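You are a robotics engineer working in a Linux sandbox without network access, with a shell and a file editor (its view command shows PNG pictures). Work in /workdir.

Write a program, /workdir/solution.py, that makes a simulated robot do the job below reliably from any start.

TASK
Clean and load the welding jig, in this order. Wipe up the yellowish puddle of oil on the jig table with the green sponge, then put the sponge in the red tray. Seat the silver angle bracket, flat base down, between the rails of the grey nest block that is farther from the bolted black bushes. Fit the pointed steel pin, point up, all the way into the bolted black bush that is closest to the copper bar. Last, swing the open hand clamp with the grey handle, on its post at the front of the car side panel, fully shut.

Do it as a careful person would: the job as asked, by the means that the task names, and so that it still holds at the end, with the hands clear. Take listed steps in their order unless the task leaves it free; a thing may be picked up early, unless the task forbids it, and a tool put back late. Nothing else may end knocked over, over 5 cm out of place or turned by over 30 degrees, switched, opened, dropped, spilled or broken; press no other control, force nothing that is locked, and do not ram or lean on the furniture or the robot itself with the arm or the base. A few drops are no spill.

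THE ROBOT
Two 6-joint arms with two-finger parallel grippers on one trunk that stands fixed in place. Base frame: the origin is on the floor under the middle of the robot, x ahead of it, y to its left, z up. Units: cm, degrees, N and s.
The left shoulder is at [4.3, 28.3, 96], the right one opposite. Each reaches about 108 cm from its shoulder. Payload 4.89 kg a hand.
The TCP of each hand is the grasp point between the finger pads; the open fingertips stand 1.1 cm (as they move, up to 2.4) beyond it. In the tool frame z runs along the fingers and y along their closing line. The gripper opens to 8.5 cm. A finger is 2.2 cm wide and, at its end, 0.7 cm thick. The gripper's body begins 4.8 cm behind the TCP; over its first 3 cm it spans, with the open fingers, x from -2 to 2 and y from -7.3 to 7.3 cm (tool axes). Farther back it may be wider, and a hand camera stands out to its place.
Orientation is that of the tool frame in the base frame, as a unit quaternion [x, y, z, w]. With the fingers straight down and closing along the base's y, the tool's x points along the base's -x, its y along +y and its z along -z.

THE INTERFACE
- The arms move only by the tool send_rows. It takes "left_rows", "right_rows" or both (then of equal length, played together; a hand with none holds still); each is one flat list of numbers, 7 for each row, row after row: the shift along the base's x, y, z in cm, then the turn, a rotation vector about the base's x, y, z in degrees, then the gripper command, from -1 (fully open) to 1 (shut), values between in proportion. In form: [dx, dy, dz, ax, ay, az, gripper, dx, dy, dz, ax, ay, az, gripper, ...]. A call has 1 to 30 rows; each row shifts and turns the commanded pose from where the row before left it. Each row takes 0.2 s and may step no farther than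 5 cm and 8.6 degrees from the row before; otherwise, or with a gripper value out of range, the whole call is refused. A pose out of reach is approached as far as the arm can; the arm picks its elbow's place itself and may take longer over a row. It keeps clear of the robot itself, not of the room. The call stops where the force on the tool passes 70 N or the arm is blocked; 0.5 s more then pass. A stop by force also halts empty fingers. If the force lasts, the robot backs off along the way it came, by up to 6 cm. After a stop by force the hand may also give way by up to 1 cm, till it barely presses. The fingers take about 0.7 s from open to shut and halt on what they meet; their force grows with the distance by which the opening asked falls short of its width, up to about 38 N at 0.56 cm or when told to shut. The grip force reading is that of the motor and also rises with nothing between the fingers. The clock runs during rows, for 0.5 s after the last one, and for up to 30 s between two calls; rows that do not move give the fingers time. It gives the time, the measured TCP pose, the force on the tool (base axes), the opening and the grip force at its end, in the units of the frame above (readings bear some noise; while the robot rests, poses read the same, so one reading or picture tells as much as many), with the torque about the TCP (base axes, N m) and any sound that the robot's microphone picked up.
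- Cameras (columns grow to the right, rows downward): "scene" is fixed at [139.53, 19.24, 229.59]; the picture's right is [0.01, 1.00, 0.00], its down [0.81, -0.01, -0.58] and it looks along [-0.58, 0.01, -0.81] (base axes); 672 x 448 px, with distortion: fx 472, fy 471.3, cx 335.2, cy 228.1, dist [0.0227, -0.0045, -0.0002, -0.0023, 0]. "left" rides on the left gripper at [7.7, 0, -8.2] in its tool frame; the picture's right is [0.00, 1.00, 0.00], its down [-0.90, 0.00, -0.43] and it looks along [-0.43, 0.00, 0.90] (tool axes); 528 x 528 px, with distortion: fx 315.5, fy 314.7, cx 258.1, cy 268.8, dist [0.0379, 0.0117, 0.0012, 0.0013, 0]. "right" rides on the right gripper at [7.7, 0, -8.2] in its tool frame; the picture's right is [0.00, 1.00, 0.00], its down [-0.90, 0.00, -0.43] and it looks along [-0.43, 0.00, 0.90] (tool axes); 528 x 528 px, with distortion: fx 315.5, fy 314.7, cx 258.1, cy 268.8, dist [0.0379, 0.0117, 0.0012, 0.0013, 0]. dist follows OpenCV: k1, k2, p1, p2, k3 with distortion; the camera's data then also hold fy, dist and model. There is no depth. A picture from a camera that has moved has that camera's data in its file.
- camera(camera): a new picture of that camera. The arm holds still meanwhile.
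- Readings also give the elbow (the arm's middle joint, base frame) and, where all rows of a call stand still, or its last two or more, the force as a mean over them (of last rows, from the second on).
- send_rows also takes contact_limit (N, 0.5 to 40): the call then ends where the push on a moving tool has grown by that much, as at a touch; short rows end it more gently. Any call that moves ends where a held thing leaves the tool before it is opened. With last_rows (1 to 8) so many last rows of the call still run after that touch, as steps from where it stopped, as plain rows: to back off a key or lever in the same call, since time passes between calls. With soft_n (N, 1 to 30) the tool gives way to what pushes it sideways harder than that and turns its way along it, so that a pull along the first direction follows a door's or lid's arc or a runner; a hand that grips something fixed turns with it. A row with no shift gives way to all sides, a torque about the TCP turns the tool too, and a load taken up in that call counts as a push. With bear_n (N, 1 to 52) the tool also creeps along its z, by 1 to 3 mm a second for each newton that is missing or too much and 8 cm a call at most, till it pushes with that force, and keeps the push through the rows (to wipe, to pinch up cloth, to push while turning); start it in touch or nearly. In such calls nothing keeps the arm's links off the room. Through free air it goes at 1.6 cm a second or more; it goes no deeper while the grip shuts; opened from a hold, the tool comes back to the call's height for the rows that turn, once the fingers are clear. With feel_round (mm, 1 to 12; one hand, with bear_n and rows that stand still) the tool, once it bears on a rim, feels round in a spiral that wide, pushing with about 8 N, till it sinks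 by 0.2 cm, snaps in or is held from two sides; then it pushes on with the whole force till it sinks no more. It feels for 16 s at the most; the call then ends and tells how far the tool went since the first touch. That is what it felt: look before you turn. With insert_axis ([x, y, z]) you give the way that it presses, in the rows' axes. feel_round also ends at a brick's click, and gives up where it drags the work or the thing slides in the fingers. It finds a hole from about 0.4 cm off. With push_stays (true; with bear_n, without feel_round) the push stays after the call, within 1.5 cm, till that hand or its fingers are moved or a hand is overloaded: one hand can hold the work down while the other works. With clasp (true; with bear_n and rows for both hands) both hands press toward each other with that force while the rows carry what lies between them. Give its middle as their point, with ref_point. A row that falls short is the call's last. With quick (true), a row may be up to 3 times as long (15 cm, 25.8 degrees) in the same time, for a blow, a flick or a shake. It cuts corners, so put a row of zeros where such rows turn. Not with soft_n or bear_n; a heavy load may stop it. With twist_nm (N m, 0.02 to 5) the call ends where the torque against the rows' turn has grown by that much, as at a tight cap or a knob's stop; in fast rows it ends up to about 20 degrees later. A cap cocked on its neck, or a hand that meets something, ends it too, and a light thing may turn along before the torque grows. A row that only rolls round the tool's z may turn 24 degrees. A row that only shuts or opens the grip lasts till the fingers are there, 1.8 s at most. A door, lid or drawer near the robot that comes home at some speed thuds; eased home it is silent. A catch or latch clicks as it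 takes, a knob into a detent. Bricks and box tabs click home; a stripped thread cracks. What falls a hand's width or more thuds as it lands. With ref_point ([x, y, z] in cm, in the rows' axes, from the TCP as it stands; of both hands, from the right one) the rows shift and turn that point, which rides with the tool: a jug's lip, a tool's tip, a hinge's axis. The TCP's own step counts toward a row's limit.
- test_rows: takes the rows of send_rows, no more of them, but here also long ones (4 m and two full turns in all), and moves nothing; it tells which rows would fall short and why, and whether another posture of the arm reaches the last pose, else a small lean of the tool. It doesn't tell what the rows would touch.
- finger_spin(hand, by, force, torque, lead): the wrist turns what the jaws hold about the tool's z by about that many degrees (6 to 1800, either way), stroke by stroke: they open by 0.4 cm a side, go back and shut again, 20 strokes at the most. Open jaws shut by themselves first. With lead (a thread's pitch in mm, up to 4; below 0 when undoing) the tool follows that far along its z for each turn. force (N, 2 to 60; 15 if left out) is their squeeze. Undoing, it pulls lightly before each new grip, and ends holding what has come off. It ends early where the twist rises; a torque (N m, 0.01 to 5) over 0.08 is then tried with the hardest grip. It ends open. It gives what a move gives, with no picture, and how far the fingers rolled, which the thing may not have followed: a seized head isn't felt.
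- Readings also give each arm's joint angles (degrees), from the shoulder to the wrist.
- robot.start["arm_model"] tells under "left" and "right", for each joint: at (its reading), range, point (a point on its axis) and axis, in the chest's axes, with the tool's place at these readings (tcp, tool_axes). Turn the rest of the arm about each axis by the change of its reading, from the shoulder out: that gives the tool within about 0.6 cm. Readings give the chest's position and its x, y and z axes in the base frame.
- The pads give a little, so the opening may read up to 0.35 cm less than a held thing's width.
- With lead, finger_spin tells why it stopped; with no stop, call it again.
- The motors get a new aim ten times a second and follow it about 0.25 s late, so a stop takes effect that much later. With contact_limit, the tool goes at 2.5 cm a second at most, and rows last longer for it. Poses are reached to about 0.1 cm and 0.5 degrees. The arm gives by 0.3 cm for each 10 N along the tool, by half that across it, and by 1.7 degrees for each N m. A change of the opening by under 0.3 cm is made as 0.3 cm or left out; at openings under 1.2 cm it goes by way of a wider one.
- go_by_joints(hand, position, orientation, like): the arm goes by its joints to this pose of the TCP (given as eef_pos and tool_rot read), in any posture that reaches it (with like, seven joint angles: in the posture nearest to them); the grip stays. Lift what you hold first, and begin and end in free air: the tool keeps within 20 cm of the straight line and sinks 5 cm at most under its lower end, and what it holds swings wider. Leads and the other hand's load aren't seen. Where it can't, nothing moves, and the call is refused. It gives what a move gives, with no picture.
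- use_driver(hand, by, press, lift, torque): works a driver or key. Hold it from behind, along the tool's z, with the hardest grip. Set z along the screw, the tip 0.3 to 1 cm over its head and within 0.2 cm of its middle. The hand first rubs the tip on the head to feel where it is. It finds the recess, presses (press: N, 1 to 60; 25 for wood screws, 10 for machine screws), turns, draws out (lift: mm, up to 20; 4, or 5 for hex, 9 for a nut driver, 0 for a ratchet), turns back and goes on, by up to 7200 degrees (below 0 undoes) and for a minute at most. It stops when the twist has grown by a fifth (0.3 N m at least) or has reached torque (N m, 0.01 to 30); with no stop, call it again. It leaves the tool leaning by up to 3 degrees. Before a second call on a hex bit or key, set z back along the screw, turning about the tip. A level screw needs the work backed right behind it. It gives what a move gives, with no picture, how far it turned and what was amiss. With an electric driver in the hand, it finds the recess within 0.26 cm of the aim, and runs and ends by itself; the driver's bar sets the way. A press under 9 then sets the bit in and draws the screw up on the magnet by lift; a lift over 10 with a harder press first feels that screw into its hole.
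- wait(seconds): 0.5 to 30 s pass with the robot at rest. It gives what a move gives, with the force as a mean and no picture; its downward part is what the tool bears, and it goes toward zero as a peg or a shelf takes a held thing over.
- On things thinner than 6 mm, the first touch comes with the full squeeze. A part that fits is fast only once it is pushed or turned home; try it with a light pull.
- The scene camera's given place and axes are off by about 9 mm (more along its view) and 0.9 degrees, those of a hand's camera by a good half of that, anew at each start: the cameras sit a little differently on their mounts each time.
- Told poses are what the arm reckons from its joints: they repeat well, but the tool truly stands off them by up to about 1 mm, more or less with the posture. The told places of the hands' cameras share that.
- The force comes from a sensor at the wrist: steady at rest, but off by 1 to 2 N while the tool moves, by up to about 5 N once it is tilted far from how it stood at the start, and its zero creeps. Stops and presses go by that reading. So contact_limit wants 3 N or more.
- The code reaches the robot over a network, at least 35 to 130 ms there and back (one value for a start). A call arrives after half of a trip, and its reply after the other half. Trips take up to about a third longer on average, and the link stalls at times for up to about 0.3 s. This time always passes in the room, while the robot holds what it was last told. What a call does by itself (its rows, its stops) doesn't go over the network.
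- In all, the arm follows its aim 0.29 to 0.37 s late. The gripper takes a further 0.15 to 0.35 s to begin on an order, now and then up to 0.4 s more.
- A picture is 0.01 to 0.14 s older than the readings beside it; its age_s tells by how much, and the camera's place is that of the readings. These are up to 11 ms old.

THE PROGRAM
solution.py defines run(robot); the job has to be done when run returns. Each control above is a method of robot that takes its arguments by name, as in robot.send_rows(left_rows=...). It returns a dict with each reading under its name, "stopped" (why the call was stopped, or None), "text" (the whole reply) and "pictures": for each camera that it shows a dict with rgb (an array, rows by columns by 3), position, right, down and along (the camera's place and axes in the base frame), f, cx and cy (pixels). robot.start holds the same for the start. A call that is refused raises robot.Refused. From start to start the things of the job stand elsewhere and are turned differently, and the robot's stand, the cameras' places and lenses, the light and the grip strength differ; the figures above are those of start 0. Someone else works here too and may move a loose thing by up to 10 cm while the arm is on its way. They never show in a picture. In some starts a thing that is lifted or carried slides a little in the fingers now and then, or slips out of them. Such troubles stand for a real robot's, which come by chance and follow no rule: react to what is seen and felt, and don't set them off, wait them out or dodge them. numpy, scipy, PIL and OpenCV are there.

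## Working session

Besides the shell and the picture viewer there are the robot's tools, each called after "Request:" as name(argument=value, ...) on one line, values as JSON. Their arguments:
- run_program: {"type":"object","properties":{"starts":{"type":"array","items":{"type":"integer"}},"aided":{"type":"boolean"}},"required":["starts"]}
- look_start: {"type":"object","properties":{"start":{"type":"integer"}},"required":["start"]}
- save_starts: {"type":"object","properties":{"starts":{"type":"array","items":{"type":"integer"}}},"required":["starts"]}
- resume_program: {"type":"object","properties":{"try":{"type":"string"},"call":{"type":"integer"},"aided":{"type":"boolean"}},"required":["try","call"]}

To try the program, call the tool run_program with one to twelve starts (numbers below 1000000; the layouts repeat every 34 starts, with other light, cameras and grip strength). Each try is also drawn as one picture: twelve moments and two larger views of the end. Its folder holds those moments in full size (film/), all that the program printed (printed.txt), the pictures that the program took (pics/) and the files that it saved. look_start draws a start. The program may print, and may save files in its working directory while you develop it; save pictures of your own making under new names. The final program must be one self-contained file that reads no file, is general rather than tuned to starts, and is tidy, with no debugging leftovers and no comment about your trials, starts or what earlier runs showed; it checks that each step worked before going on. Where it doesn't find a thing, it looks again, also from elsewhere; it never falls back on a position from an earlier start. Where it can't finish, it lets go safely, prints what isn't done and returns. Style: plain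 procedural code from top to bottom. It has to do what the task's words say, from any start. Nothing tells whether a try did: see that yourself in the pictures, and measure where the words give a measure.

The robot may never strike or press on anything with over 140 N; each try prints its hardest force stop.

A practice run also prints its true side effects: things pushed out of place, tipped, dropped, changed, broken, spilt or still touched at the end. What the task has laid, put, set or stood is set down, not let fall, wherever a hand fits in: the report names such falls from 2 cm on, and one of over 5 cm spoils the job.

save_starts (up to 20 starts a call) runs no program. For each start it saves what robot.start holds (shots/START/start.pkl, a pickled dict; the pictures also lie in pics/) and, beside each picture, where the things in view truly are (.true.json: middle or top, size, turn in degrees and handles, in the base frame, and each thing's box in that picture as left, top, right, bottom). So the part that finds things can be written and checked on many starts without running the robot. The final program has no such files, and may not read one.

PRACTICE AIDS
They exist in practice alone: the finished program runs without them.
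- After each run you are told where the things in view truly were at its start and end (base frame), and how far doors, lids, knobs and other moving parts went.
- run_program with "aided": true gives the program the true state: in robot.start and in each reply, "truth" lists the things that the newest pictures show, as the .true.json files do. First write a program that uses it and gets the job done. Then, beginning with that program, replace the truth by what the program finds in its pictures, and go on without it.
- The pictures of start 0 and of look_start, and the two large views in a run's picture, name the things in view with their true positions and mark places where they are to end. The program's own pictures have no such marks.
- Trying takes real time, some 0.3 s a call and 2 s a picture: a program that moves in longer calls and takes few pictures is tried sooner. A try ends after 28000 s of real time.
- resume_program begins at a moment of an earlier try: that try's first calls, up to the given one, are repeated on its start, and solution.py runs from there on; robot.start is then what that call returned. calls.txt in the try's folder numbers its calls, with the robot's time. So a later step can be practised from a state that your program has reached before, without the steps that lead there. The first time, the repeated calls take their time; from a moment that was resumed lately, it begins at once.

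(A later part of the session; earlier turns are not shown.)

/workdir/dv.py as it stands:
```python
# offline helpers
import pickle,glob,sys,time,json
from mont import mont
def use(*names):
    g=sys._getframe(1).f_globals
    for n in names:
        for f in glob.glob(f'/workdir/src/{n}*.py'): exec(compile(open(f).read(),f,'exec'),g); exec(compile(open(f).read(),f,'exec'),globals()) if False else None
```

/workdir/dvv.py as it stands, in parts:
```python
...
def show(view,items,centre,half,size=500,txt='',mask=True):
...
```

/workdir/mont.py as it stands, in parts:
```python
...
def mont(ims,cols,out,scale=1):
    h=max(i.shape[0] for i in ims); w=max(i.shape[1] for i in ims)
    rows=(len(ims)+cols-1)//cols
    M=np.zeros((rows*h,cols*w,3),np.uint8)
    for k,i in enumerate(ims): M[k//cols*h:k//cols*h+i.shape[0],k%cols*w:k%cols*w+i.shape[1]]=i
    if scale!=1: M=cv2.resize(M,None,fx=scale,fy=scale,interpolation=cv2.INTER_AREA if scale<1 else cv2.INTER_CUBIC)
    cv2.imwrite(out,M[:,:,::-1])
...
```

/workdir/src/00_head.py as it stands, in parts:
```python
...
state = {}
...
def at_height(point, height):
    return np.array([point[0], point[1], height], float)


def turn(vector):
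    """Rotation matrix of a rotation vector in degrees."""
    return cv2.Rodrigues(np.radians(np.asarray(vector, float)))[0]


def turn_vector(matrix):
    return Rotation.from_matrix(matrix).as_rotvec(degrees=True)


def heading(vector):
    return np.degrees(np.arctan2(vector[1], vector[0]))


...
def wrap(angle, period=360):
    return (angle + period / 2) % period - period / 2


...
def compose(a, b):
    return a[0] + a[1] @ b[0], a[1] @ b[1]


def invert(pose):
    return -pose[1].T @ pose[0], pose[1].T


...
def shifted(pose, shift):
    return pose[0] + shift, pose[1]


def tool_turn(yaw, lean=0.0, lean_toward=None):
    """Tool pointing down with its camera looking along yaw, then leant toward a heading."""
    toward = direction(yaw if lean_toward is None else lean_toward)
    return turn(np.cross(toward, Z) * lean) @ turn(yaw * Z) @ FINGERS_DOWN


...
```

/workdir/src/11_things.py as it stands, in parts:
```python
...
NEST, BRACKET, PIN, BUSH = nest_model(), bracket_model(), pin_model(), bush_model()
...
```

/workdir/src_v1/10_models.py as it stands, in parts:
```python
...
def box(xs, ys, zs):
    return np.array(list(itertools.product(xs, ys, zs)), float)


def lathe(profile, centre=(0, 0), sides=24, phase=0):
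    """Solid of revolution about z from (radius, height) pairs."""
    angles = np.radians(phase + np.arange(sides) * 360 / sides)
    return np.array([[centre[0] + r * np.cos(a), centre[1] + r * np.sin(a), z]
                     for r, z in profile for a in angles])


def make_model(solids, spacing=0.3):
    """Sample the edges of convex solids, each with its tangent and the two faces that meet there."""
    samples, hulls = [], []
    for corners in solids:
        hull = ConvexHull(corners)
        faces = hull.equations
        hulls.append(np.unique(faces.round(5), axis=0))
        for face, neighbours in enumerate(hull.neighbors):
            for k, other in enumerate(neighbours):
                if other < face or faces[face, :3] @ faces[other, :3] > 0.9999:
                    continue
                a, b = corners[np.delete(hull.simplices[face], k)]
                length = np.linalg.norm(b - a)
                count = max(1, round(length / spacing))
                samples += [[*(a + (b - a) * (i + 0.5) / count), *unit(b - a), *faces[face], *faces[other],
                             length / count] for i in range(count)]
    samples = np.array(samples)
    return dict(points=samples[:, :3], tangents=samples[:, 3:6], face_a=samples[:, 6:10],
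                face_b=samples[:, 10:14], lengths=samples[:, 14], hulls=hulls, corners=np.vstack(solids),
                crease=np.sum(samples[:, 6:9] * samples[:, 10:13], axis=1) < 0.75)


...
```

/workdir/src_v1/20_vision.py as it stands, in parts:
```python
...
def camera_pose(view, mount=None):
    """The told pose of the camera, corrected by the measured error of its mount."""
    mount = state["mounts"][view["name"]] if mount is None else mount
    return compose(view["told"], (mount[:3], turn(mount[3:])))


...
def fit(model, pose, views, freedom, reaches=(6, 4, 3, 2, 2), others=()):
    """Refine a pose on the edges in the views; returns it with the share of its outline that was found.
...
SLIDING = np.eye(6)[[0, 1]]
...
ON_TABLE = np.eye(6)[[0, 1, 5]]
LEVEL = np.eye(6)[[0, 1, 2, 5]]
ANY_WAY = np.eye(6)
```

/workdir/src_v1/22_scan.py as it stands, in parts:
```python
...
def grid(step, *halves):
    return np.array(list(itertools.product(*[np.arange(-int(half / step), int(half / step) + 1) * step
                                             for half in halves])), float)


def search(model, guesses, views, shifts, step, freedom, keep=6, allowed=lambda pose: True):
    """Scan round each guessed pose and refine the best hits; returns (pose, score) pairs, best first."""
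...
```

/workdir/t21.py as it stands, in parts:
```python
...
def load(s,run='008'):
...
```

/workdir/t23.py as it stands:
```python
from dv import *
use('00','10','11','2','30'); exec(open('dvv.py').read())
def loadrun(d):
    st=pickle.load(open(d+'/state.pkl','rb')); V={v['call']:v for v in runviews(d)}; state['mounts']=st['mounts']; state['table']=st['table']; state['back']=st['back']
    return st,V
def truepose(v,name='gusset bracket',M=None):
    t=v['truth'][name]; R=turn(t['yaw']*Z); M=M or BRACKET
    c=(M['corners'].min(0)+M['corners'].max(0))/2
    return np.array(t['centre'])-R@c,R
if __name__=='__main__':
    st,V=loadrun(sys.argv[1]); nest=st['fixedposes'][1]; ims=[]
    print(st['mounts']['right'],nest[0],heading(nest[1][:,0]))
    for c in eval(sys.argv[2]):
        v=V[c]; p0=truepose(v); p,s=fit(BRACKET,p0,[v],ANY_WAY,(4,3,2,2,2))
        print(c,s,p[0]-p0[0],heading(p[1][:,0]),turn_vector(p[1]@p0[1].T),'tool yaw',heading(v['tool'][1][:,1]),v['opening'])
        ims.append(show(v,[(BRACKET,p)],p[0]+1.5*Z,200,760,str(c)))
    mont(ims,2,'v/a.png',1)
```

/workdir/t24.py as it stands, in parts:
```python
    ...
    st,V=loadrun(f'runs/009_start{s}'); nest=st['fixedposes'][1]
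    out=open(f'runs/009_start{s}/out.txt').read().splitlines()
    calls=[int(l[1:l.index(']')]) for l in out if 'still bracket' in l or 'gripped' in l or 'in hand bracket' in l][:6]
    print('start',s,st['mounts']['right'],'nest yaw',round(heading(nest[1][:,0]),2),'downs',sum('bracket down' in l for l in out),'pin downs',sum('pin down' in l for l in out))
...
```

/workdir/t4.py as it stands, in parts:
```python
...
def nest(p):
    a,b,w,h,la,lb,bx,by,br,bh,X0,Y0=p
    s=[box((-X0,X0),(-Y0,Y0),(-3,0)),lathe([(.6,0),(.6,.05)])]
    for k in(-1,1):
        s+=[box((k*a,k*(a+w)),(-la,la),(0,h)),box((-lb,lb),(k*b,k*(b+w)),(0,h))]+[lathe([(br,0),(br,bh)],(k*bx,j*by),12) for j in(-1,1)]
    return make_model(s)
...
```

Request:
resume_program(try="009_start28", call=76, aided=true)

```text
start 28: the program ran to its end; ended at 269 s after 135 calls; force stops 0; side effects: bracket is still touched; picture: runs/010_start28/film.png
truly, at the start (base frame, cm): scouring sponge middle [34.0, -57.0, 72.6]; shim tray middle [44.0, -12.0, 72.5], turned -90.0 degrees; gusset bracket middle [49.0, -57.0, 72.8], turned -90.0 degrees; left bracket nest top [60.0, -36.0, 74.0], turned -90.0 degrees; locating pin middle [47.0, -71.0, 75.0], turned -90.0 degrees; left pin bush top [58.0, -92.0, 71.0], turned -90.0 degrees; front middle hand clamp middle [71.0, -8.0, 125.0], turned to 75.0 degrees (shut 0.0, open 75.0); front left hand clamp middle [78.4, 29.7, 119.4], turned to -0.0 degrees (shut 0.0, open 75.0)
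truly, at the end (base frame, cm): shim tray middle [44.0, -12.0, 72.5], turned -90.0 degrees; gusset bracket middle [60.1, -35.5, 78.0], turned -91.0 degrees; left bracket nest top [60.0, -36.0, 74.0], turned -90.0 degrees; locating pin middle [47.0, -71.0, 75.0], turned -90.0 degrees; left pin bush top [58.0, -92.0, 71.0], turned -90.0 degrees; front middle hand clamp middle [71.0, -8.0, 125.0], turned to 75.0 degrees (shut 0.0, open 75.0); front left hand clamp middle [78.4, 29.7, 119.4], turned to -0.0 degrees (shut 0.0, open 75.0)
truly, parts that move: front middle hand clamp turns from 0 (shut) to 75 (open) degrees: 75 at the start, 75 to 75 on the way, 75 at the end; front left hand clamp turns from 0 (shut) to 75 (open) degrees: -0 at the start, -0 to -0 on the way, -0 at the end
ok cpu 1
```

```bash
cd /workdir && grep -v "truth held\|lined up" runs/010_start28/out.txt | sed 's/array//g; s/  */ /g' | cut -c1-260
```

```text
[6] --- press (0, 0.25) 0 [ 0.01 0.21 1.61 -0. -0. 0.23] [ 0.1 0.6 -1.8] [-0.07 0.01 0. ]
[8] 0.4 [-0.04 0.26 1.27 -0. -0. 0.23] [0.2 0. 0.1] [-0.01 0.03 0.05] contact [-29.98 -8.99]
[10] 0.5 [-0.03 0.26 1.2 -0. -0.11 0.21] [0.4 0. 1.2] [0.02 0.01 0.04] contact [-0.83 2.7 ]
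[12] 0.6 [-0.03 0.26 1.18 -0. -0.23 0.2 ] [ 0.1 -0.1 4.2] [ 0.07 -0.06 0.05] contact [1.43 2.7 ]
[14] end [-0.03 0.26 1.18 -0. -0.23 0.2 ] ([60.3, -36.0, 77.0], -89.0, 0) (([-0.1, 0.8, 2.3]), ([-0.02, -0.09, 0.04])) 8.6
[16] up [-0.04 0.24 2.19 -0.13 -0. 0.23] ([60.2, -36.0, 78.0], -89.0, 0)
[22] --- press (0, -0.25) 0 [ 0.02 -0.27 1.65 -0.13 -0. 0.23] [ 0.5 0.5 -1.4] [-0.06 0.08 0.01]
[24] 0.4 [-0.06 -0.25 1.3 -0.13 -0. 0.23] [-0.3 0.1 -0.4] [ 0. -0.05 0.01] contact [-12.49 1.03]
[26] 0.5 [-0.06 -0.24 1.2 -0. -0.23 0.2 ] [-0.5 0.2 1.9] [-0.02 0.05 0.02] contact [-2.63 -0.02]
[28] 0.6 [-0.06 -0.24 1.2 -0. -0.23 0.2 ] [-0.2 0.1 1.9] [0.01 0.07 0.02] contact [-3.69 1.55]
[30] end [-0.06 -0.24 1.2 -0. -0.23 0.2 ] ([59.8, -36.0, 77.0], -89.0, 0) (([0.3, 0.7, 0.5]), ([-0.09, 0.15, 0.02])) 8.9
[32] up [-0.04 -0.27 2.23 -0.24 -0.45 0.17] ([59.7, -35.9, 78.0], -89.0, 0)
[39] --- press (0.25, 0) 0 [ 0.24 0.03 1.64 -0.13 -0.45 0.17] [ 0.1 0.5 -1.8] [-0.05 0.02 0.01]
[41] 0.4 [ 0.24 0.05 1.25 -0.13 -0.45 0.17] [ 0.1 -0.1 0.1] [0.01 0.02 0. ] contact [-20.02 11.02]
[43] 0.5 [ 0.24 0.06 1.21 -0.13 -0.45 0.17] [0.2 0. 0.2] [-0.01 0.02 0.01] contact [-10.01 -3.97]
[45] 0.6 [ 0.25 0.06 1.19 -0.13 -0.7 0.25] [0.1 0.6 4.1] [-0.07 -0.06 0.01] contact [ 1.44 -0.67]
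[47] end [ 0.25 0.06 1.19 -0.13 -0.7 0.25] ([60.1, -36.2, 77.0], -89.0, 0) (([0.2, 1. , 2.4]), ([-0.11, -0.05, 0.03])) 8.6
[49] up [ 0.24 0.03 2.17 -0.13 -0.45 0.17] ([60.0, -36.2, 78.0], -89.0, 0)
[52] --- press (0, 0) 3 [-0.01 -0.04 1.7 -0.1 -0.46 2.71] [ 0.6 0.7 -1.9] [-0.06 0.11 0.03]
[54] 0.4 [ 0.01 0.04 1.29 -0.1 -0.46 2.71] [-0.4 -0.1 0.3] [ 0.01 -0.05 0. ] contact [16.6 4.38]
[56] 0.5 [ 0.02 0.03 1.22 -0.1 -0.46 2.71] [-0.2 -0. 0.3] [-0.01 -0.04 0.02] contact [13.28 -2.29]
[58] 0.6 [ 0.02 0.04 1.22 -0.1 -0.46 2.71] [-0.3 0.1 4.2] [-0.03 -0.03 0.02] contact [0.65 0.32]
[60] end [ 0.02 0.04 1.22 -0.1 -0.46 2.71] ([60.1, -36.0, 77.0], -87.0, 0) (([0.4, 0.9, 2.4]), ([-0.1 , 0.11, 0.06])) 8.7
[62] up [ 0. 0.03 2.19 -0.1 -0.46 2.71] ([60.0, -36.0, 78.0], -87.0, 0)
[67] --- press (0, 0) -3 [-0.03 -0.02 1.74 -0.13 -0.38 -2.83] [ 0.6 0.5 -2. ] [-0.04 0.11 0.03]
[69] 0.4 [-0.04 -0.02 1.28 -0.13 -0.38 -2.83] [0. 0. 0.1] [-0.02 -0.02 0.02] contact [ 20.06 -18.95]
[71] 0.5 [-0.04 -0.01 1.23 -0.13 -0.38 -2.83] [-0.3 -0.1 0.2] [ 0. -0.06 0.01] contact [30.04 1.05]
[73] 0.6 [-0.04 -0.01 1.19 -0.24 -0.14 -2.92] [0.2 0.9 3.6] [-0.1 0.1 -0.02] contact [-2.72 -1.74]
[75] end [-0.04 -0.01 1.19 -0.24 -0.14 -2.92] ([60.0, -36.0, 77.0], -92.0, 0) (([0.8, 1.1, 1.4]), ([-0.12, 0.21, 0.01])) 8.6
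[77] up [-0.03 -0.03 2.17 -0.24 -0.5 -2.85] ([60.0, -36.0, 78.0], -92.0, 0)
[81] --- feel (0, 0.2) 0 [ 0.03 0.2 1.72 -0.25 -0.39 -0.29] [ 0.3 0.7 -2.1] [-0.06 0.06 0.02]
[83] STOP: stopped in row 2 (right hand): it sank and bears again, or is held from two sides; the commanded pose is now the measured one
[83] TEXT: the right tool went since the first touch: [-0.25, 0.08, -1.19]
[85] end [-0.04 -0.01 -0. -0.12 -0.38 -0.4 ] ([60.0, -36.0, 75.8], -90.0, 0) (([0.5, 0.5, 0. ]), ([-0.13, 0.08, 0.04])) 11.3
[87] up [-0.03 -0.03 2.07 -0.13 -0.38 -0.4 ] ([60.0, -36.0, 77.9], -90.0, 0)
[90] --- feel (0.1, -0.2) 0 [ 0.12 -0.22 1.57 -0.11 0.15 0.02] [ 0.4 0.8 -2.1] [-0.09 0.07 0.02]
[92] STOP: stopped in row 2 (right hand): it sank and bears again, or is held from two sides; the commanded pose is now the measured one
[92] TEXT: the right tool went since the first touch: [-0.12, 0.16, -0.63]
[94] end [-0.01 -0.35 0.59 -1.17 -0.5 -0.3 ] ([59.7, -36.0, 76.5], -90.0, 3) (([-0. , 0.7, -0.8]), ([-0.09, 0.08, 0. ])) 7.1
[96] up [ 0.01 -0.37 2.11 -1.06 -0.5 -0.3 ] ([59.7, -36.0, 78.0], -90.0, 3)
[105] --- slide (0, 0.2) 1 [-0.03 0.22 1.59 0.12 -0.09 0.91] [ 0.1 0.8 -2. ] [-0.07 0.03 0.02]
[109] end [-0.05 0.14 0.16 -0.13 -0.29 -0.16] ([60.1, -35.9, 76.1], -90.0, 2) (([ 8.1, -5.5, 1.1]), ([-0.25, -0.06, 0.23])) 9.4
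[111] up [-0.25 0.34 2.06 0.22 -0.02 -0.47] ([60.3, -35.7, 78.0], -90.0, 2)
[120] --- slide (0.15, -0.2) -1.5 [ 0.2 -0.19 1.61 0.22 0.12 -1.49] [ 0.4 1.1 -2. ] [-0.13 0.07 0.02]
[124] end [ 0.01 -0.03 0.61 0.33 0.2 -2.06] ([59.9, -36.0, 76.5], -92.0, 3) (([ 4.2, -1. , 1.6]), ([-0.13, -0. , 0.55])) 9.2
[126] up [-0.08 -0.07 1.98 0.32 0.12 -3.11] ([59.9, -35.9, 77.9], -93.0, 3)
[129] --- slide (-0.2, 0) 1.5 [-0.22 -0.01 1.44 0.34 0.1 0.36] [ 0.3 0.8 -2.1] [-0.06 0.05 0.04]
[133] end [-0.05 0.19 0.49 -0. -0.52 -0.19] ([60.1, -35.9, 76.5], -90.0, 3) (([13.7 , -0.49, 2.3 ]), ([-0.25, -0.1 , 0.5 ])) 9.2
[135] up [-0.52 0.17 2.02 0.11 0.01 -0.7 ] ([60.1, -35.5, 78.0], -91.0, 3)
```

```bash
cd /workdir && cat > t25.py <<'EOF'
exec(open('t23.py').read().split("if __name__")[0])
ims=[]
for s,c in ((28,71),(32,71),(3,71),(15,78)):
    st,V=loadrun(f'runs/009_start{s}'); v=V[c]; p0=truepose(v); p,sc=fit(BRACKET,p0,[v],SLIDING,(3,2,2))
    ims.append(show(v,[],p[0]+1.7*Z+p[1][:,1]*.3,135,810,f'{s} {c}',mask=False))
mont(ims,2,'v/a.png',1)
EOF
python3 t25.py
```

```text
(no output)
```

View /workdir/v/a.png

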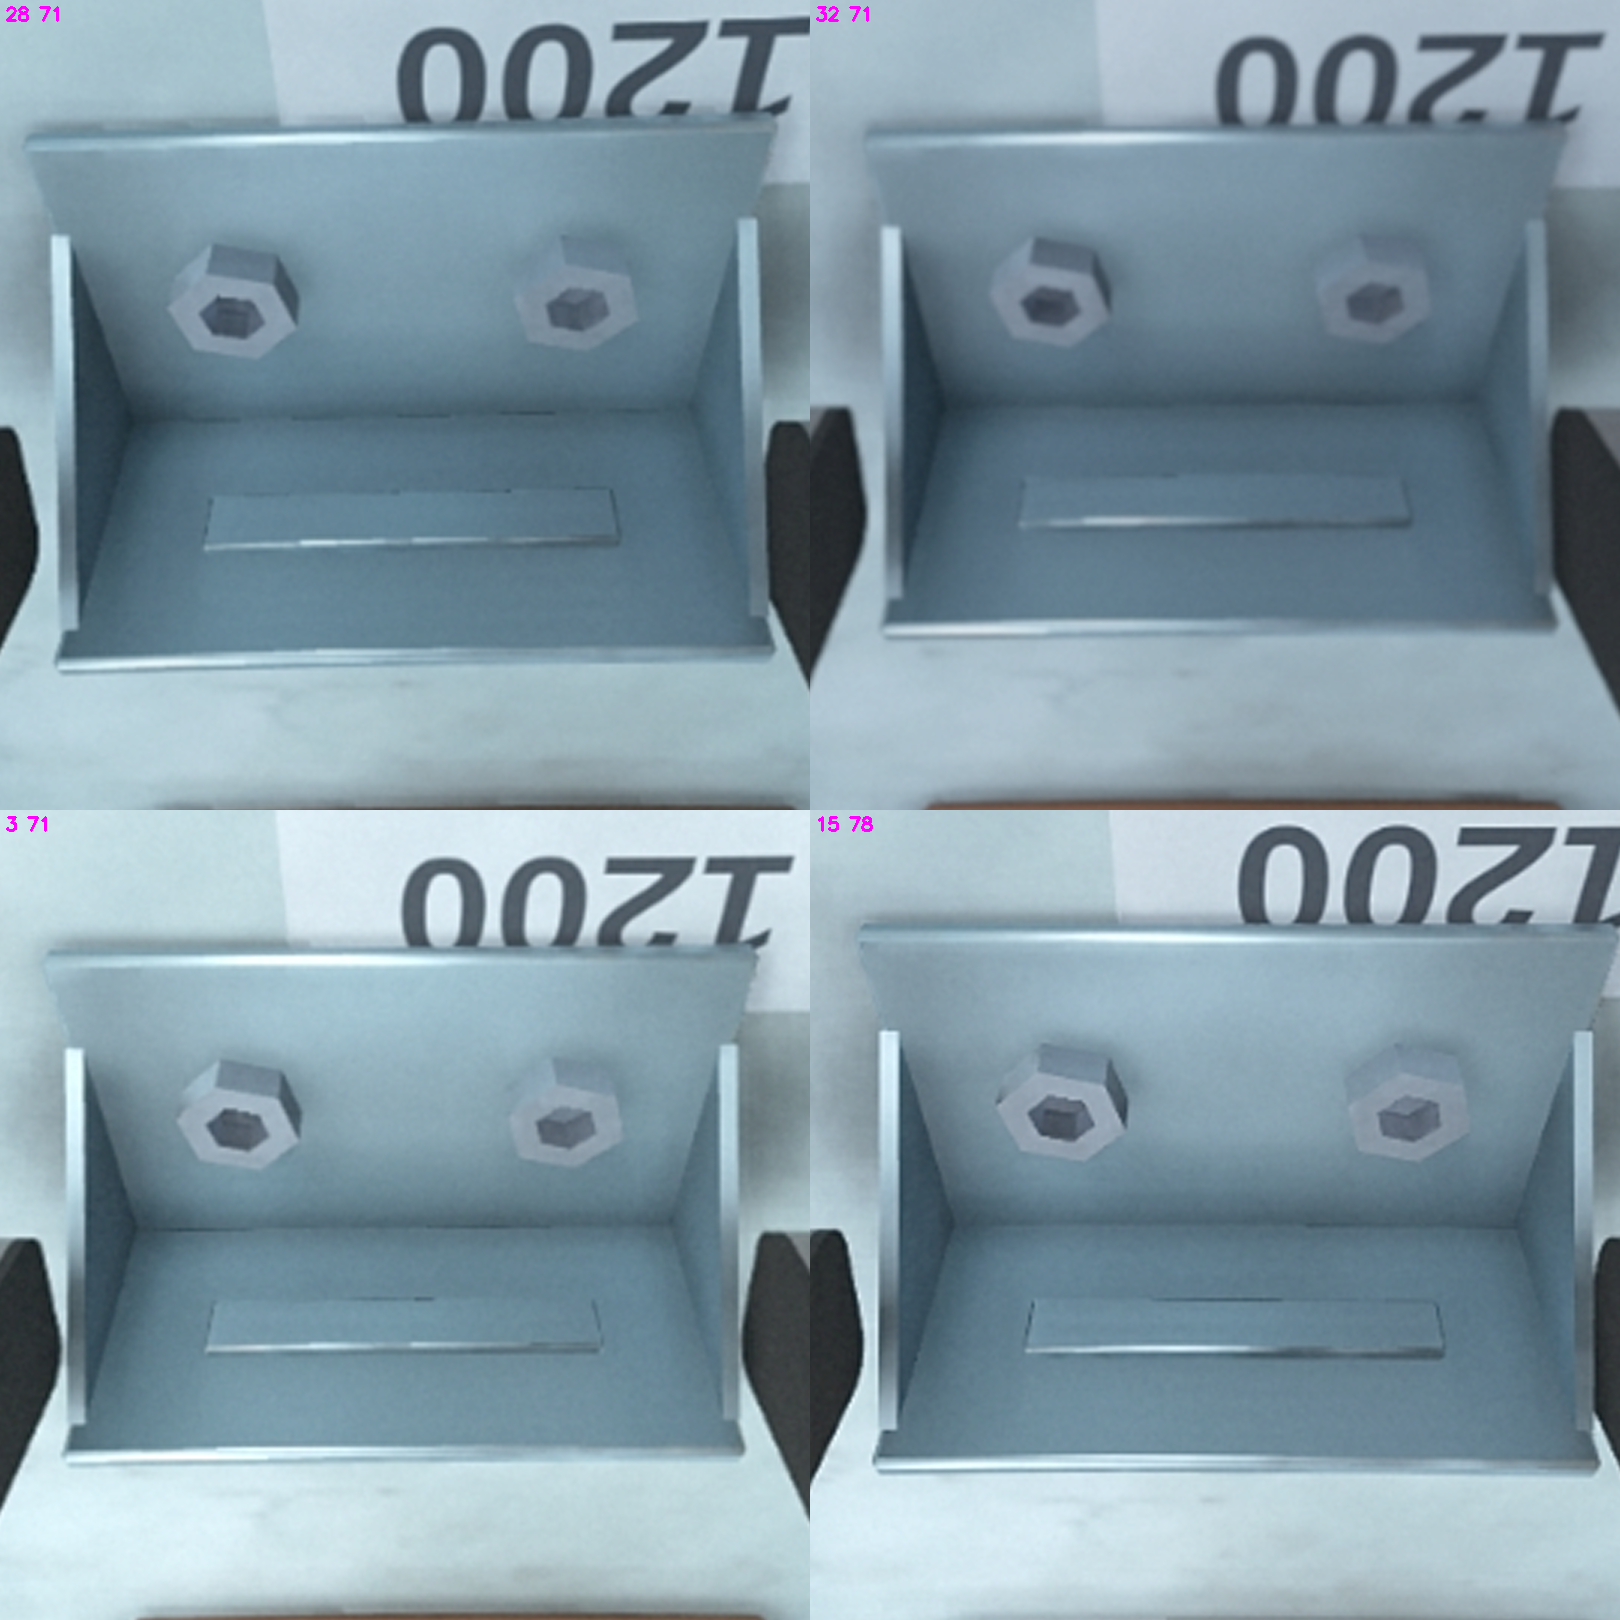

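```bash
cd /workdir && cat > t26.py <<'EOF'
exec(open('t23.py').read().split("if __name__")[0])
P0=dict(gy=-1.25,gz=3.25,gt=0.25,gx=4.0,g0=0.25,nx=2.0,ny=-0.3,nr=0.75,nh=0.85,hr=0.38,ph=-15,sheet=.25,H=3.55)
def mk(P,sharp=True):
    sheet=P['sheet']
    solids = [box((-4, 4), (-2.5, 2.5), (0, sheet)), box((-4, 4), (2.5 - sheet, 2.5), (sheet, P['H']))]
    for side in (-1, 1):
        solids.append(np.array([[side * x, y, z] for x in (P['gx'] - P['gt'], P['gx']) for y, z in ((P['gy'], sheet), (2.5 - sheet, sheet), (2.5 - sheet, P['gz']))]))
        solids.append(lathe([(P['nr'], sheet), (P['nr'], P['nh'])], (side * P['nx'], P['ny']), 6, P['ph']))
        solids.append(lathe([(P['hr'], P['nh']), (P['hr'], P['nh']+.02)], (side * P['nx'], P['ny']), 6, P['ph']))
    m=make_model(solids,0.2)
    if sharp:
        keep=(np.abs(m['tangents'][:,0])<.999)
        m={k:(v if k in('hulls','corners') else v[keep]) for k,v in m.items()}
    return m
def data():
    D=[]
    for s in (28,1,24,29,32,15,2,3):
        st,V=loadrun(f'runs/009_start{s}'); out=open(f'runs/009_start{s}/out.txt').read().splitlines()
        cs=lambda key:[int(l[1:l.index(']')]) for l in out if key in l]
        D.append(dict(s=s,mounts=st['mounts'],table=st['table'],pre=[V[c] for c in cs('still bracket')[:2]],grip=V[cs('gripped')[0]],held=[V[c] for c in cs('in hand bracket')[:7]]))
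    return D
if __name__=='__main__':
  D=data()
  for sharp in (False,True):
    M=mk(P0,sharp); print('sharp',sharp)
    for d in D:
        state['mounts']=d['mounts']; rows=[]
        pre=[]
        for v in d['pre']:
            p0=truepose(v); p0=(at_height(p0[0],d['table']),p0[1]); p,sc=fit(M,p0,[v],ON_TABLE,(5,4,3,2,2)); pre+=[*((p[0]-p0[0])@p0[1])[:2],turn_vector(p[1]@p0[1].T)[2],sc]
        for v in d['held']:
            if 'gusset bracket' not in v['truth'] or v['opening']<7: continue
            p,sc=fit(M,truepose(v),[v],ANY_WAY,(5,4,3,2,2)); T=compose(v['tool'],(np.zeros(3),tool_turn(-90,15).T)); g=compose(invert(T),p)
            rows.append(np.r_[g[0],turn_vector(g[1]),sc])
        rows=np.array(rows); print(d['s'],np.array(pre),'|',rows.mean(0),rows.std(0)[:6])
EOF
python3 t26.py
```

```text
sharp False
28 [ 0.04  0.01 -0.82  0.6   0.06  0.05 -0.97  0.46] | [ -0.01   1.11  -2.95   1.27  -3.17 179.19   0.54] [0.01 0.01 0.01 0.1  0.25 0.07]
1 [ 0.02  0.05 -0.79  0.59  0.06  0.09 -0.69  0.48] | [  0.04   1.21  -2.85   1.03  -3.57 179.33   0.56] [0.01 0.02 0.04 0.4  0.68 0.27]
24 [-0.08  0.03 -0.77  0.6  -0.07  0.06 -0.97  0.54] | [  0.05   0.97  -2.96   1.04  -0.32 -76.73   0.53] [  0.01   0.04   0.05   0.57   2.05 161.62]
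29 [-0.04  0.13 -0.92  0.58 -0.03  0.15 -1.12  0.43] | [  0.03   0.98  -2.82   0.7   -2.11 127.89   0.56] [  0.01   0.05   0.03   1.06   2.06 125.68]
32 [-0.11 -0.07 -0.56  0.55 -0.04  0.03  0.82  0.43] | [ -0.04   1.07  -2.99   1.92  -1.53 -58.98   0.44] [  0.03   0.03   0.02   0.49   2.82 168.63]
15 [-0.17  0.04 -0.51  0.61 -0.18  0.05 -0.92  0.52] | [ 0.02  1.08 -2.99 -0.04 -1.9   0.02  0.53] [  0.     0.02   0.     1.26   1.09 179.74]
2 [-0.05  0.05 -0.91  0.58  0.01  0.09 -0.67  0.46] | [  0.03   1.02  -2.93   1.15  -1.23 178.62   0.52] [0.05 0.14 0.1  0.87 3.6  0.55]
3 [ 0.13 -0.02 -0.54  0.6   0.12 -0.02 -0.48  0.53] | [ -0.02   1.13  -2.99   1.36  -4.34 107.15   0.54] [  0.04   0.16   0.1    0.34   1.68 142.53]
sharp True
28 [ 0.04 -0.02 -0.1   0.65  0.06  0.02 -0.69  0.41] | [ -0.02   1.11  -2.93  -0.12  -0.44 -25.65   0.6 ] [  0.01   0.02   0.01   1.32   0.81 178.07]
1 [ 0.02  0.02 -0.29  0.64  0.03  0.05 -0.2   0.44] | [  0.03   1.16  -2.86   0.57  -0.13 128.5    0.63] [  0.01   0.03   0.04   0.53   1.04 125.94]
24 [-0.08  0.02 -0.24  0.66 -0.08  0.02 -0.49  0.54] | [  0.05   0.95  -2.94   0.96   2.17 179.77   0.63] [0.02 0.04 0.05 0.23 1.55 0.03]
29 [-0.05  0.1  -0.18  0.59 -0.03  0.14 -0.83  0.45] | [  0.03   1.    -2.81  -0.07  -0.12 -25.7    0.63] [  0.01   0.01   0.02   0.63   0.75 178.1 ]
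32 [-0.1  -0.07 -0.02  0.66 -0.08 -0.13 -0.04  0.58] | [ -0.02   1.03  -2.94   1.69   0.96 178.42   0.44] [0.02 0.06 0.07 0.35 0.37 0.64]
15 [-0.17  0.03 -0.05  0.71 -0.18  0.01 -0.06  0.55] | [   0.03    1.13   -2.97   -0.07   -1.83 -178.9     0.61] [0.   0.02 0.02 0.14 0.09 0.04]
2 [-0.04  0.03 -0.33  0.62  0.    0.06 -0.45  0.45] | [  0.03   1.03  -2.91   2.25   0.53 178.72   0.57] [0.05 0.09 0.12 1.82 0.75 1.1 ]
3 [ 0.13 -0.04 -0.18  0.65  0.12 -0.05 -0.17  0.52] | [ -0.03   1.14  -2.97   2.23  -0.33 108.77   0.58] [  0.03   0.09   0.08   2.55   0.93 141.71]
```

```bash
cd /workdir && cat > t27.py <<'EOF'
exec(open('t26.py').read().split("if __name__")[0])
D=data(); items=[]
for d in D:
    for v in d['pre']+[d['grip']]:
        p0=truepose(v); items.append([d,v,(at_height(p0[0],d['table']),p0[1])])
def total(P,update=False,free=LEVEL):
    M=mk(P); S=[]; Zs=[]
    for it in items:
        d,v,p=it; state['mounts']=d['mounts']; q,sc=fit(M,p,[v],free,(3,2,2) if not update else (4,3,2,2,2)); S.append(sc); Zs.append(q[0][2]-d['table'])
        if update: it[2]=q
    return np.mean(S),np.array(Zs)
P=dict(P0); best,zs=total(P,True); print(best,zs.reshape(-1,3).T)
for step in (.08,.04,.02):
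    for k in ('gy','gz','gt','gx','nx','ny','nr','nh','hr','ph','sheet'):
        st=step*(50 if k=='ph' else 2 if k in('gy','gz') else 1)
        for sg in (1,-1):
            moved=False
            while True:
                Q=dict(P); Q[k]+=sg*st; s=total(Q)[0]
                if s>best+.001: P,best,moved=Q,s,True
                else: break
            if moved: break
    best,zs=total(P,True); print(step,round(best,3),{k:round(v,2) for k,v in P.items()}); print(zs.reshape(-1,3).T)
ims=[]
for it in (items[1],items[4],items[13],items[22]):
    state['mounts']=it[0]['mounts']; ims.append(show(it[1],[(mk(P),it[2])],it[2][0]+1.7*Z+it[2][1][:,1]*.3,135,760,mask=False))
mont(ims,2,'v/a.png',1)
EOF
time python3 t27.py
```

```text
Traceback (most recent call last):
  File "/workdir/t27.py", line 1, in <module>
    exec(open('t26.py').read().split("if __name__")[0])
    ~~~~^^^^^^^^^^^^^^^^^^^^^^^^^^^^^^^^^^^^^^^^^^^^^^^
  File "<string>", line 1
    exec(open('t23.py').read().split("
                                     ^
SyntaxError: unterminated string literal (detected at line 1)

real	0m0.076s
user	0m0.028s
sys	0m0.014s
```

```bash
cd /workdir && sed -i "1s/.*/exec(open('t26.py').read().rsplit('if __name__',1)[0])/" t27.py && time python3 t27.py
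```

```text
0.5857916438214883 [[ 0.15  0.18  0.13  0.2   0.08 -0.33  0.17 -0.31]
 [ 0.14  0.14  0.06  0.17  0.02 -0.2   0.11 -0.15]
 [ 0.12  0.13  0.07  0.18  0.04 -0.01  0.12  0.09]]
0.08 0.648 {'gy': -1.41, 'gz': 3.25, 'gt': 0.17, 'gx': 4.0, 'g0': 0.25, 'nx': 2.0, 'ny': -0.38, 'nr': 0.75, 'nh': 0.77, 'hr': 0.38, 'ph': -15, 'sheet': 0.25, 'H': 3.55}
[[ 0.04  0.07  0.    0.08 -0.05 -0.06  0.05  0.02]
 [ 0.11  0.11  0.03  0.15 -0.   -0.21  0.09 -0.16]
 [ 0.1   0.11  0.05  0.16  0.02 -0.17  0.09  0.05]]
0.04 0.695 {'gy': -1.33, 'gz': 3.17, 'gt': 0.21, 'gx': 4.04, 'g0': 0.25, 'nx': 2.0, 'ny': -0.38, 'nr': 0.75, 'nh': 0.77, 'hr': 0.38, 'ph': -15, 'sheet': 0.25, 'H': 3.55}
[[ 0.    0.02 -0.03  0.05 -0.08 -0.09  0.02 -0.01]
 [ 0.1   0.09  0.02  0.13 -0.02 -0.23  0.08 -0.18]
 [ 0.09  0.08  0.02  0.13 -0.   -0.17  0.07  0.03]]
0.02 0.709 {'gy': -1.25, 'gz': 3.13, 'gt': 0.21, 'gx': 4.04, 'g0': 0.25, 'nx': 2.0, 'ny': -0.36, 'nr': 0.75, 'nh': 0.77, 'hr': 0.38, 'ph': -15, 'sheet': 0.25, 'H': 3.55}
[[ 0.03  0.05 -0.    0.08 -0.06 -0.07  0.04  0.01]
 [ 0.11  0.1   0.04  0.15 -0.01 -0.22  0.09 -0.16]
 [ 0.1   0.1   0.04  0.15  0.01 -0.15  0.09  0.05]]
real	1m13.623s
user	1m11.632s
sys	0m1.650s
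```

View /workdir/v/a.png

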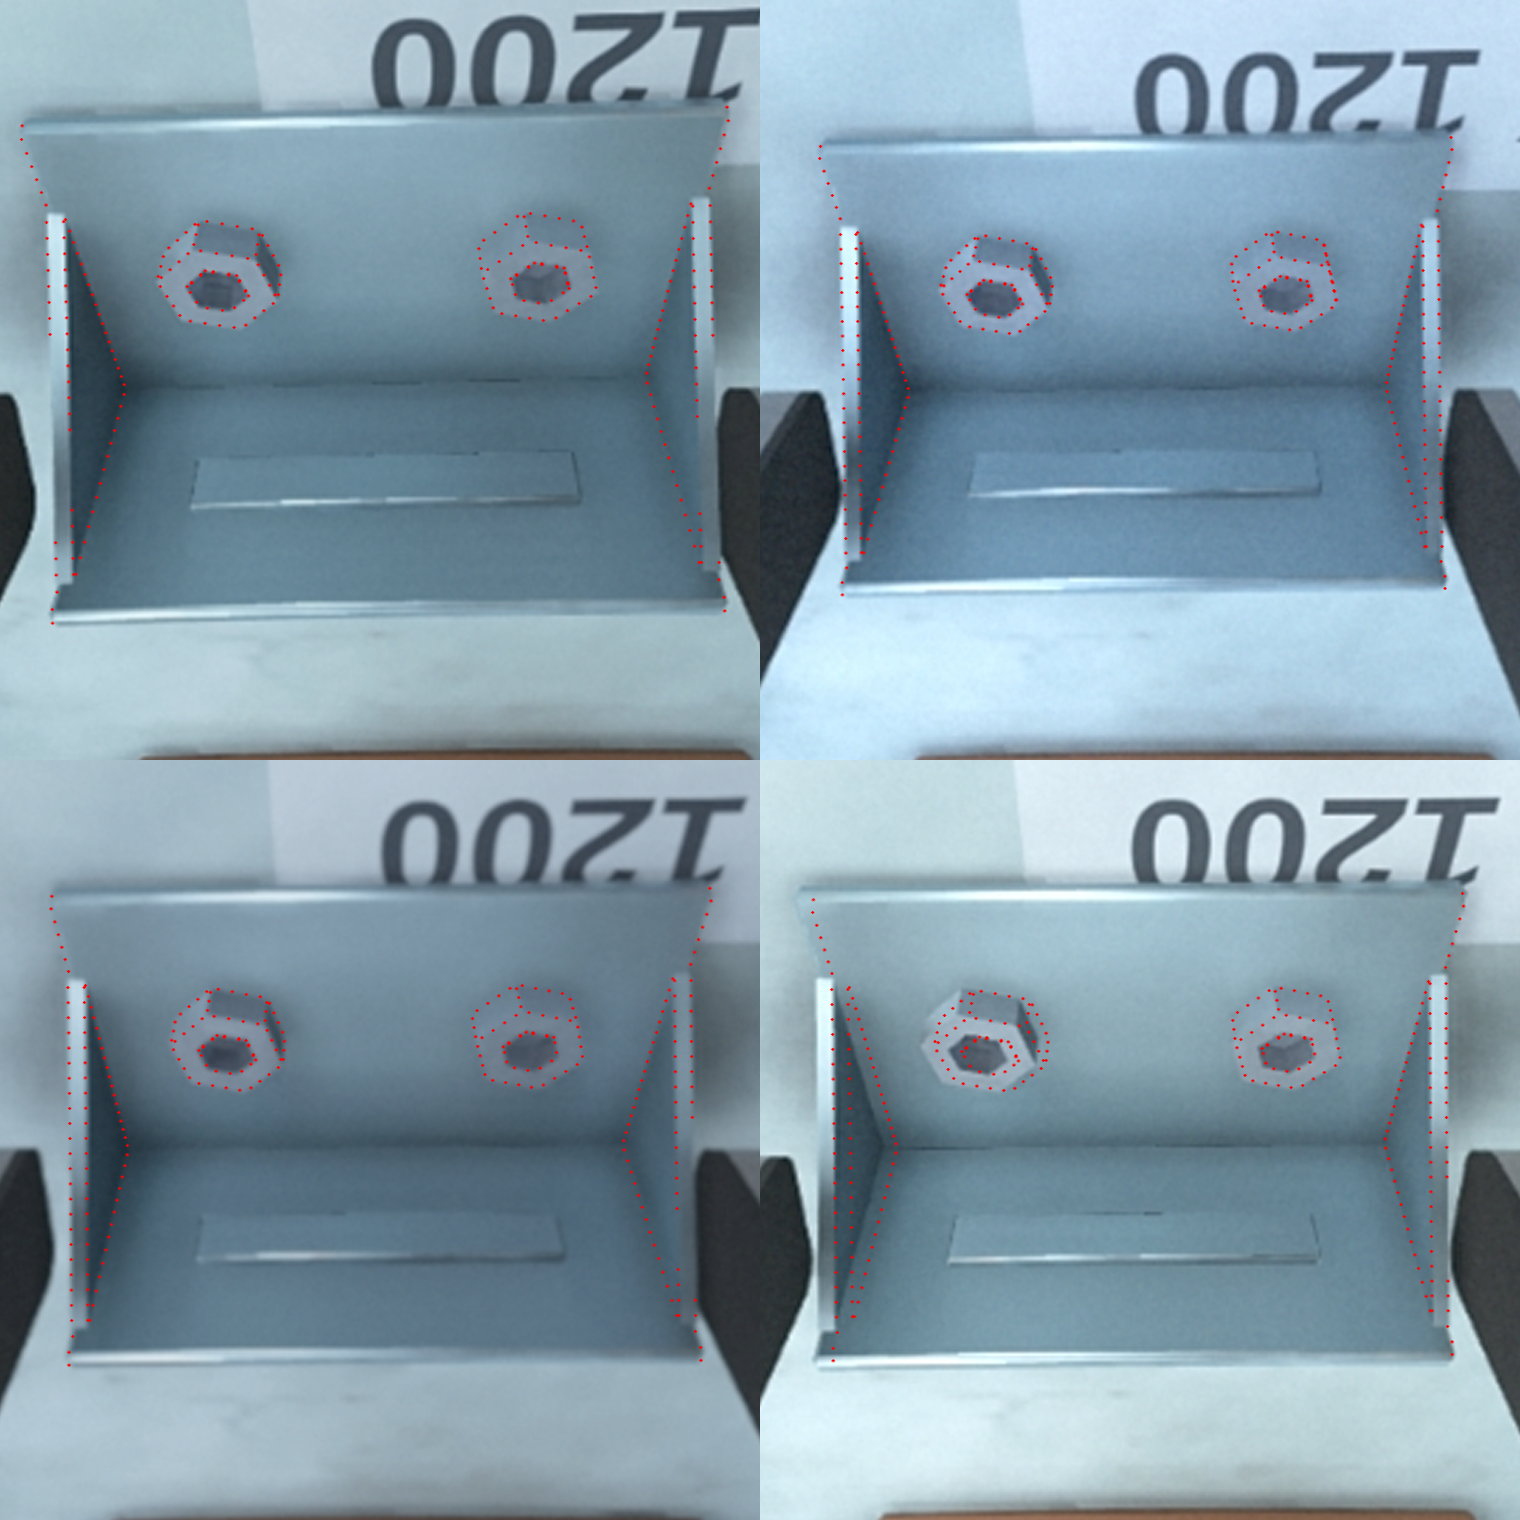

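```bash
cd /workdir && cat > t28.py <<'EOF'
exec(open('t26.py').read().rsplit('if __name__',1)[0])
D=data()
P=dict(P0,gy=-1.3,gz=3.15,gt=.21,gx=4.04,ny=-.36,nh=.77)
def onlevel(p,v,level,c=np.array([0,.5,1.0])):
    eye=camera_pose(v)[0]; ray=p[0]+p[1]@c-eye
    return shifted(p,ray*(level-p[0][2])/ray[2])
def meas(M,g,v,free): return search(M,[g],[v],grid(.1,.5,.5,0),.1,free)[0]
for sharp in (True,):
    M=mk(P,sharp); A=[]
    for d in D:
        state['mounts']=d['mounts']; rows=[]; pre=[]
        st=pickle.load(open(f"runs/009_start{d['s']}/state.pkl",'rb')); nest=st['fixedposes'][1]
        for v in d['pre']:
            p0=truepose(v); p0=(at_height(p0[0],d['table']),p0[1]); p,sc=meas(M,p0,v,LEVEL); q=onlevel(p,v,d['table']); pre+=[*((q[0]-p0[0])@p0[1])[:2],p[0][2]-d['table'],turn_vector(p[1]@p0[1].T)[2],sc]
        v=d['grip']; p0=truepose(v); p,sc=meas(M,(at_height(p0[0],d['table']),p0[1]),v,LEVEL); q=onlevel(p,v,d['table'])
        ref=compose(invert(v['tool']),p); grasp=compose(invert(v['tool']),q)
        for v in d['held']:
            if 'gusset bracket' not in v['truth'] or v['opening']<7: continue
            b=compose(v['tool'],ref); p,sc=meas(M,b,v,ANY_WAY); p2,sc2=meas(M,b,v,ON_TABLE)
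            n,sn=fit(NEST,nest,[v],LEVEL,(4,3,2,2),[(BRACKET,p)])
            rows.append(np.r_[(p[0]-b[0])@b[1],turn_vector(p[1]@b[1].T)@b[1],sc,(p2[0]-b[0])@b[1][:,:2],wrap(heading(p2[1][:,0])-heading(v['tool'][1][:,1]),180),sc2,(n[0]-nest[0])@b[1],turn_vector(n[1]@nest[1].T)[2],sn])
        rows=np.array(rows); print(d['s'],np.array(pre),'grip yaw',round(wrap(heading(q[1][:,0])-heading(d['grip']['tool'][1][:,1]),180),2)); print('   ',rows.mean(0)); print('   ',rows.std(0))
EOF
python3 t28.py
```

```text
28 [ 0.04  0.08  0.01  0.    0.8   0.02  0.17  0.1  -0.05  0.76] grip yaw 0.55
    [ 0.02  0.02  0.    0.21 -0.1  -0.06  0.75  0.02  0.01  0.58  0.74  0.02 -0.05  0.09  0.11  0.43]
    [0.01 0.01 0.01 0.22 0.06 0.05 0.01 0.01 0.02 0.05 0.02 0.02 0.01 0.03 0.13 0.02]
1 [ 0.02  0.14  0.03 -0.05  0.76  0.03  0.21  0.09 -0.03  0.76] grip yaw 0.65
    [-0.   -0.    0.01 -0.3  -0.04 -0.16  0.75 -0.    0.01  0.5   0.72  0.01 -0.05  0.01  0.53  0.41]
    [0.01 0.02 0.03 0.6  0.07 0.05 0.01 0.01 0.02 0.1  0.03 0.02 0.03 0.06 0.17 0.02]
24 [-0.08  0.12 -0.02  0.01  0.76 -0.09  0.17  0.02 -0.15  0.77] grip yaw 0.17
    [-0.01 -0.   -0.02  0.81  0.05  0.02  0.78 -0.01 -0.04  0.2   0.71  0.04 -0.04  0.03  0.35  0.4 ]
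    [0.02 0.04 0.04 1.04 0.03 0.08 0.01 0.02 0.02 0.04 0.08 0.01 0.02 0.03 0.15 0.02]
29 [-0.06  0.21  0.06  0.09  0.78 -0.08  0.28  0.13 -0.11  0.77] grip yaw 0.58
    [ 0.01  0.01  0.02  0.32  0.01  0.03  0.79  0.02  0.03  0.51  0.77  0.03 -0.12  0.12  0.05  0.4 ]
    [0.01 0.01 0.02 0.13 0.06 0.05 0.01 0.01 0.02 0.12 0.03 0.02 0.02 0.07 0.15 0.01]
32 [-0.11  0.02 -0.08  0.05  0.71 -0.09  0.01 -0.02 -0.    0.71] grip yaw -0.17
    [ 0.01 -0.01  0.01  0.09 -0.17 -0.06  0.68  0.01 -0.01 -0.08  0.67  0.02 -0.04 -0.01  0.07  0.38]
    [0.03 0.01 0.02 0.15 0.02 0.01 0.   0.02 0.02 0.02 0.01 0.02 0.01 0.01 0.15 0.01]
15 [-0.17  0.12 -0.09 -0.01  0.79 -0.18  0.15 -0.    0.03  0.75] grip yaw 0.84
    [ 0.04 -0.03  0.03  0.69  0.12  0.07  0.79  0.04 -0.02  0.92  0.76  0.02 -0.   -0.01  0.03  0.45]
    [0.   0.02 0.02 0.01 0.04 0.01 0.   0.   0.03 0.07 0.03 0.   0.01 0.01 0.02 0.  ]
2 [-0.05  0.13  0.02 -0.03  0.75 -0.01  0.22  0.08 -0.05  0.76] grip yaw 0.02
    [ 0.    0.    0.02  0.01 -0.02 -0.07  0.75  0.    0.01 -0.02  0.73  0.04 -0.08  0.05  0.4   0.4 ]
    [0.01 0.02 0.02 0.33 0.04 0.09 0.01 0.01 0.03 0.11 0.02 0.01 0.01 0.02 0.2  0.01]
3 [ 0.13  0.07 -0.01  0.04  0.77  0.12  0.11  0.04 -0.01  0.78] grip yaw 0.22
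    [ 0.01 -0.04  0.04 -0.17 -0.09  0.03  0.74  0.02 -0.    0.34  0.67 -0.01 -0.07  0.06  0.06  0.41]
    [0.   0.03 0.03 0.65 0.02 0.02 0.   0.01 0.01 0.07 0.06 0.01 0.01 0.01 0.08 0.02]
```

```bash
cd /workdir && cat > t29.py <<'EOF'
exec(open('t28.py').read().split('for sharp in')[0])
def exact(p,J): return at_height(J@np.round(J.T@np.array(p)),0)
M=mk(P); R=[]; ims=[]
for d in D:
    state['mounts']=d['mounts']; st=pickle.load(open(f"runs/009_start{d['s']}/state.pkl",'rb')); nest=st['fixedposes'][1]
    J=turn((round(st['back']/45)*45-90)*Z); N=exact(nest[0],J); B=N+J@[21,-11,0]
    v=d['pre'][1]; p,sc=meas(M,(at_height(B,d['table']),J@turn(180*Z)),v,LEVEL); q=onlevel(p,v,d['table'])
    row=[*((q[0]-B)@J)[:2],*((p[0]-B)@J-[0,0,71]),*((nest[0]-N)@J-[0,0,74])]
    ns=[]
    for v in d['held'][:3]:
        if v['opening']<7: continue
        b=meas(M,truepose(v),v,ANY_WAY)[0]; b=(b[0],b[1] if b[1][:,1]@J[:,1]<0 else b[1]@turn(180*Z))
        b=meas(M,(b[0],J@turn(180*Z)),v,ANY_WAY)[0]
        n,sn=fit(NEST,nest,[v],ON_TABLE,(4,3,2,2),[(BRACKET,b)]); ns.append(((n[0]-N)@J)[:2])
    if len(ims)<2: ims.append(show(v,[(NEST,n)],n[0]+J[:,1]*2+Z,175,900,mask=False))
    row+=list(np.mean(ns,0)); R.append(row); print(d['s'],np.array(row))
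R=np.array(R); print('mean',R.mean(0)); print('bracket-survey nest',(R[:,:2]-R[:,5:7]).mean(0),(R[:,:2]-R[:,5:7]).std(0),'bracket-close nest',(R[:,:2]-R[:,8:]).mean(0),(R[:,:2]-R[:,8:]).std(0))
mont(ims,2,'v/a.png',1)
EOF
python3 t29.py
```

```text
28 [-0.06 -0.5  -0.06 -0.44 -0.06  0.02 -0.02  0.01  0.06 -0.06]
1 [-0.09 -0.49 -0.08 -0.39 -0.13 -0.03 -0.01 -0.02 -0.01 -0.06]
24 [-0.08 -0.53 -0.08 -0.56  0.06 -0.13  0.01  0.02 -0.1  -0.03]
29 [-0.05 -0.45 -0.06 -0.23 -0.34 -0.06  0.04 -0.09 -0.03 -0.05]
32 [-0.16 -0.16 -0.17 -0.03 -0.28 -0.06 -0.1  -0.14 -0.05 -0.14]
15 [-0.1  -0.53 -0.1  -0.27 -0.33 -0.15 -0.05 -0.04 -0.14 -0.05]
2 [-0.13 -0.48 -0.13 -0.38 -0.05 -0.11  0.01  0.05 -0.06 -0.06]
3 [-0.04 -0.52 -0.04 -0.18 -0.29  0.11 -0.06  0.05  0.13 -0.13]
mean [-0.09 -0.46 -0.09 -0.31 -0.18 -0.05 -0.02 -0.02 -0.03 -0.07]
bracket-survey nest [-0.04 -0.43] [0.07 0.14] bracket-close nest [-0.06 -0.38] [0.07 0.14]
```

```bash
cd /workdir && sed -i 's/J@turn(180\*Z)/J/g; /b=meas(M,truepose(v),v,ANY_WAY)\[0\]; b=/c\        b=truepose(v)' t29.py && python3 t29.py
```

```text
28 [ 0.02  0.17  0.01  0.05  0.1   0.02 -0.02  0.01  0.03 -0.06]
1 [-0.02  0.2  -0.02  0.09  0.07 -0.03 -0.01 -0.02 -0.01 -0.06]
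24 [-0.08  0.19 -0.08  0.17  0.04 -0.13  0.01  0.02 -0.08 -0.04]
29 [-0.05  0.23 -0.05  0.08  0.03 -0.06  0.04 -0.09 -0.01 -0.05]
32 [-0.04  0.03 -0.05  0.06 -0.16 -0.06 -0.1  -0.14 -0.04 -0.13]
15 [-0.15  0.16 -0.15  0.16 -0.06 -0.15 -0.05 -0.04 -0.13 -0.05]
2 [-0.06  0.2  -0.06  0.11  0.13 -0.11  0.01  0.05 -0.07 -0.06]
3 [ 0.07  0.09  0.07  0.05  0.09  0.11 -0.06  0.05  0.12 -0.13]
mean [-0.04  0.16 -0.04  0.1   0.03 -0.05 -0.02 -0.02 -0.03 -0.07]
bracket-survey nest [0.01 0.18] [0.03 0.03] bracket-close nest [-0.02  0.23] [0.02 0.03]
```

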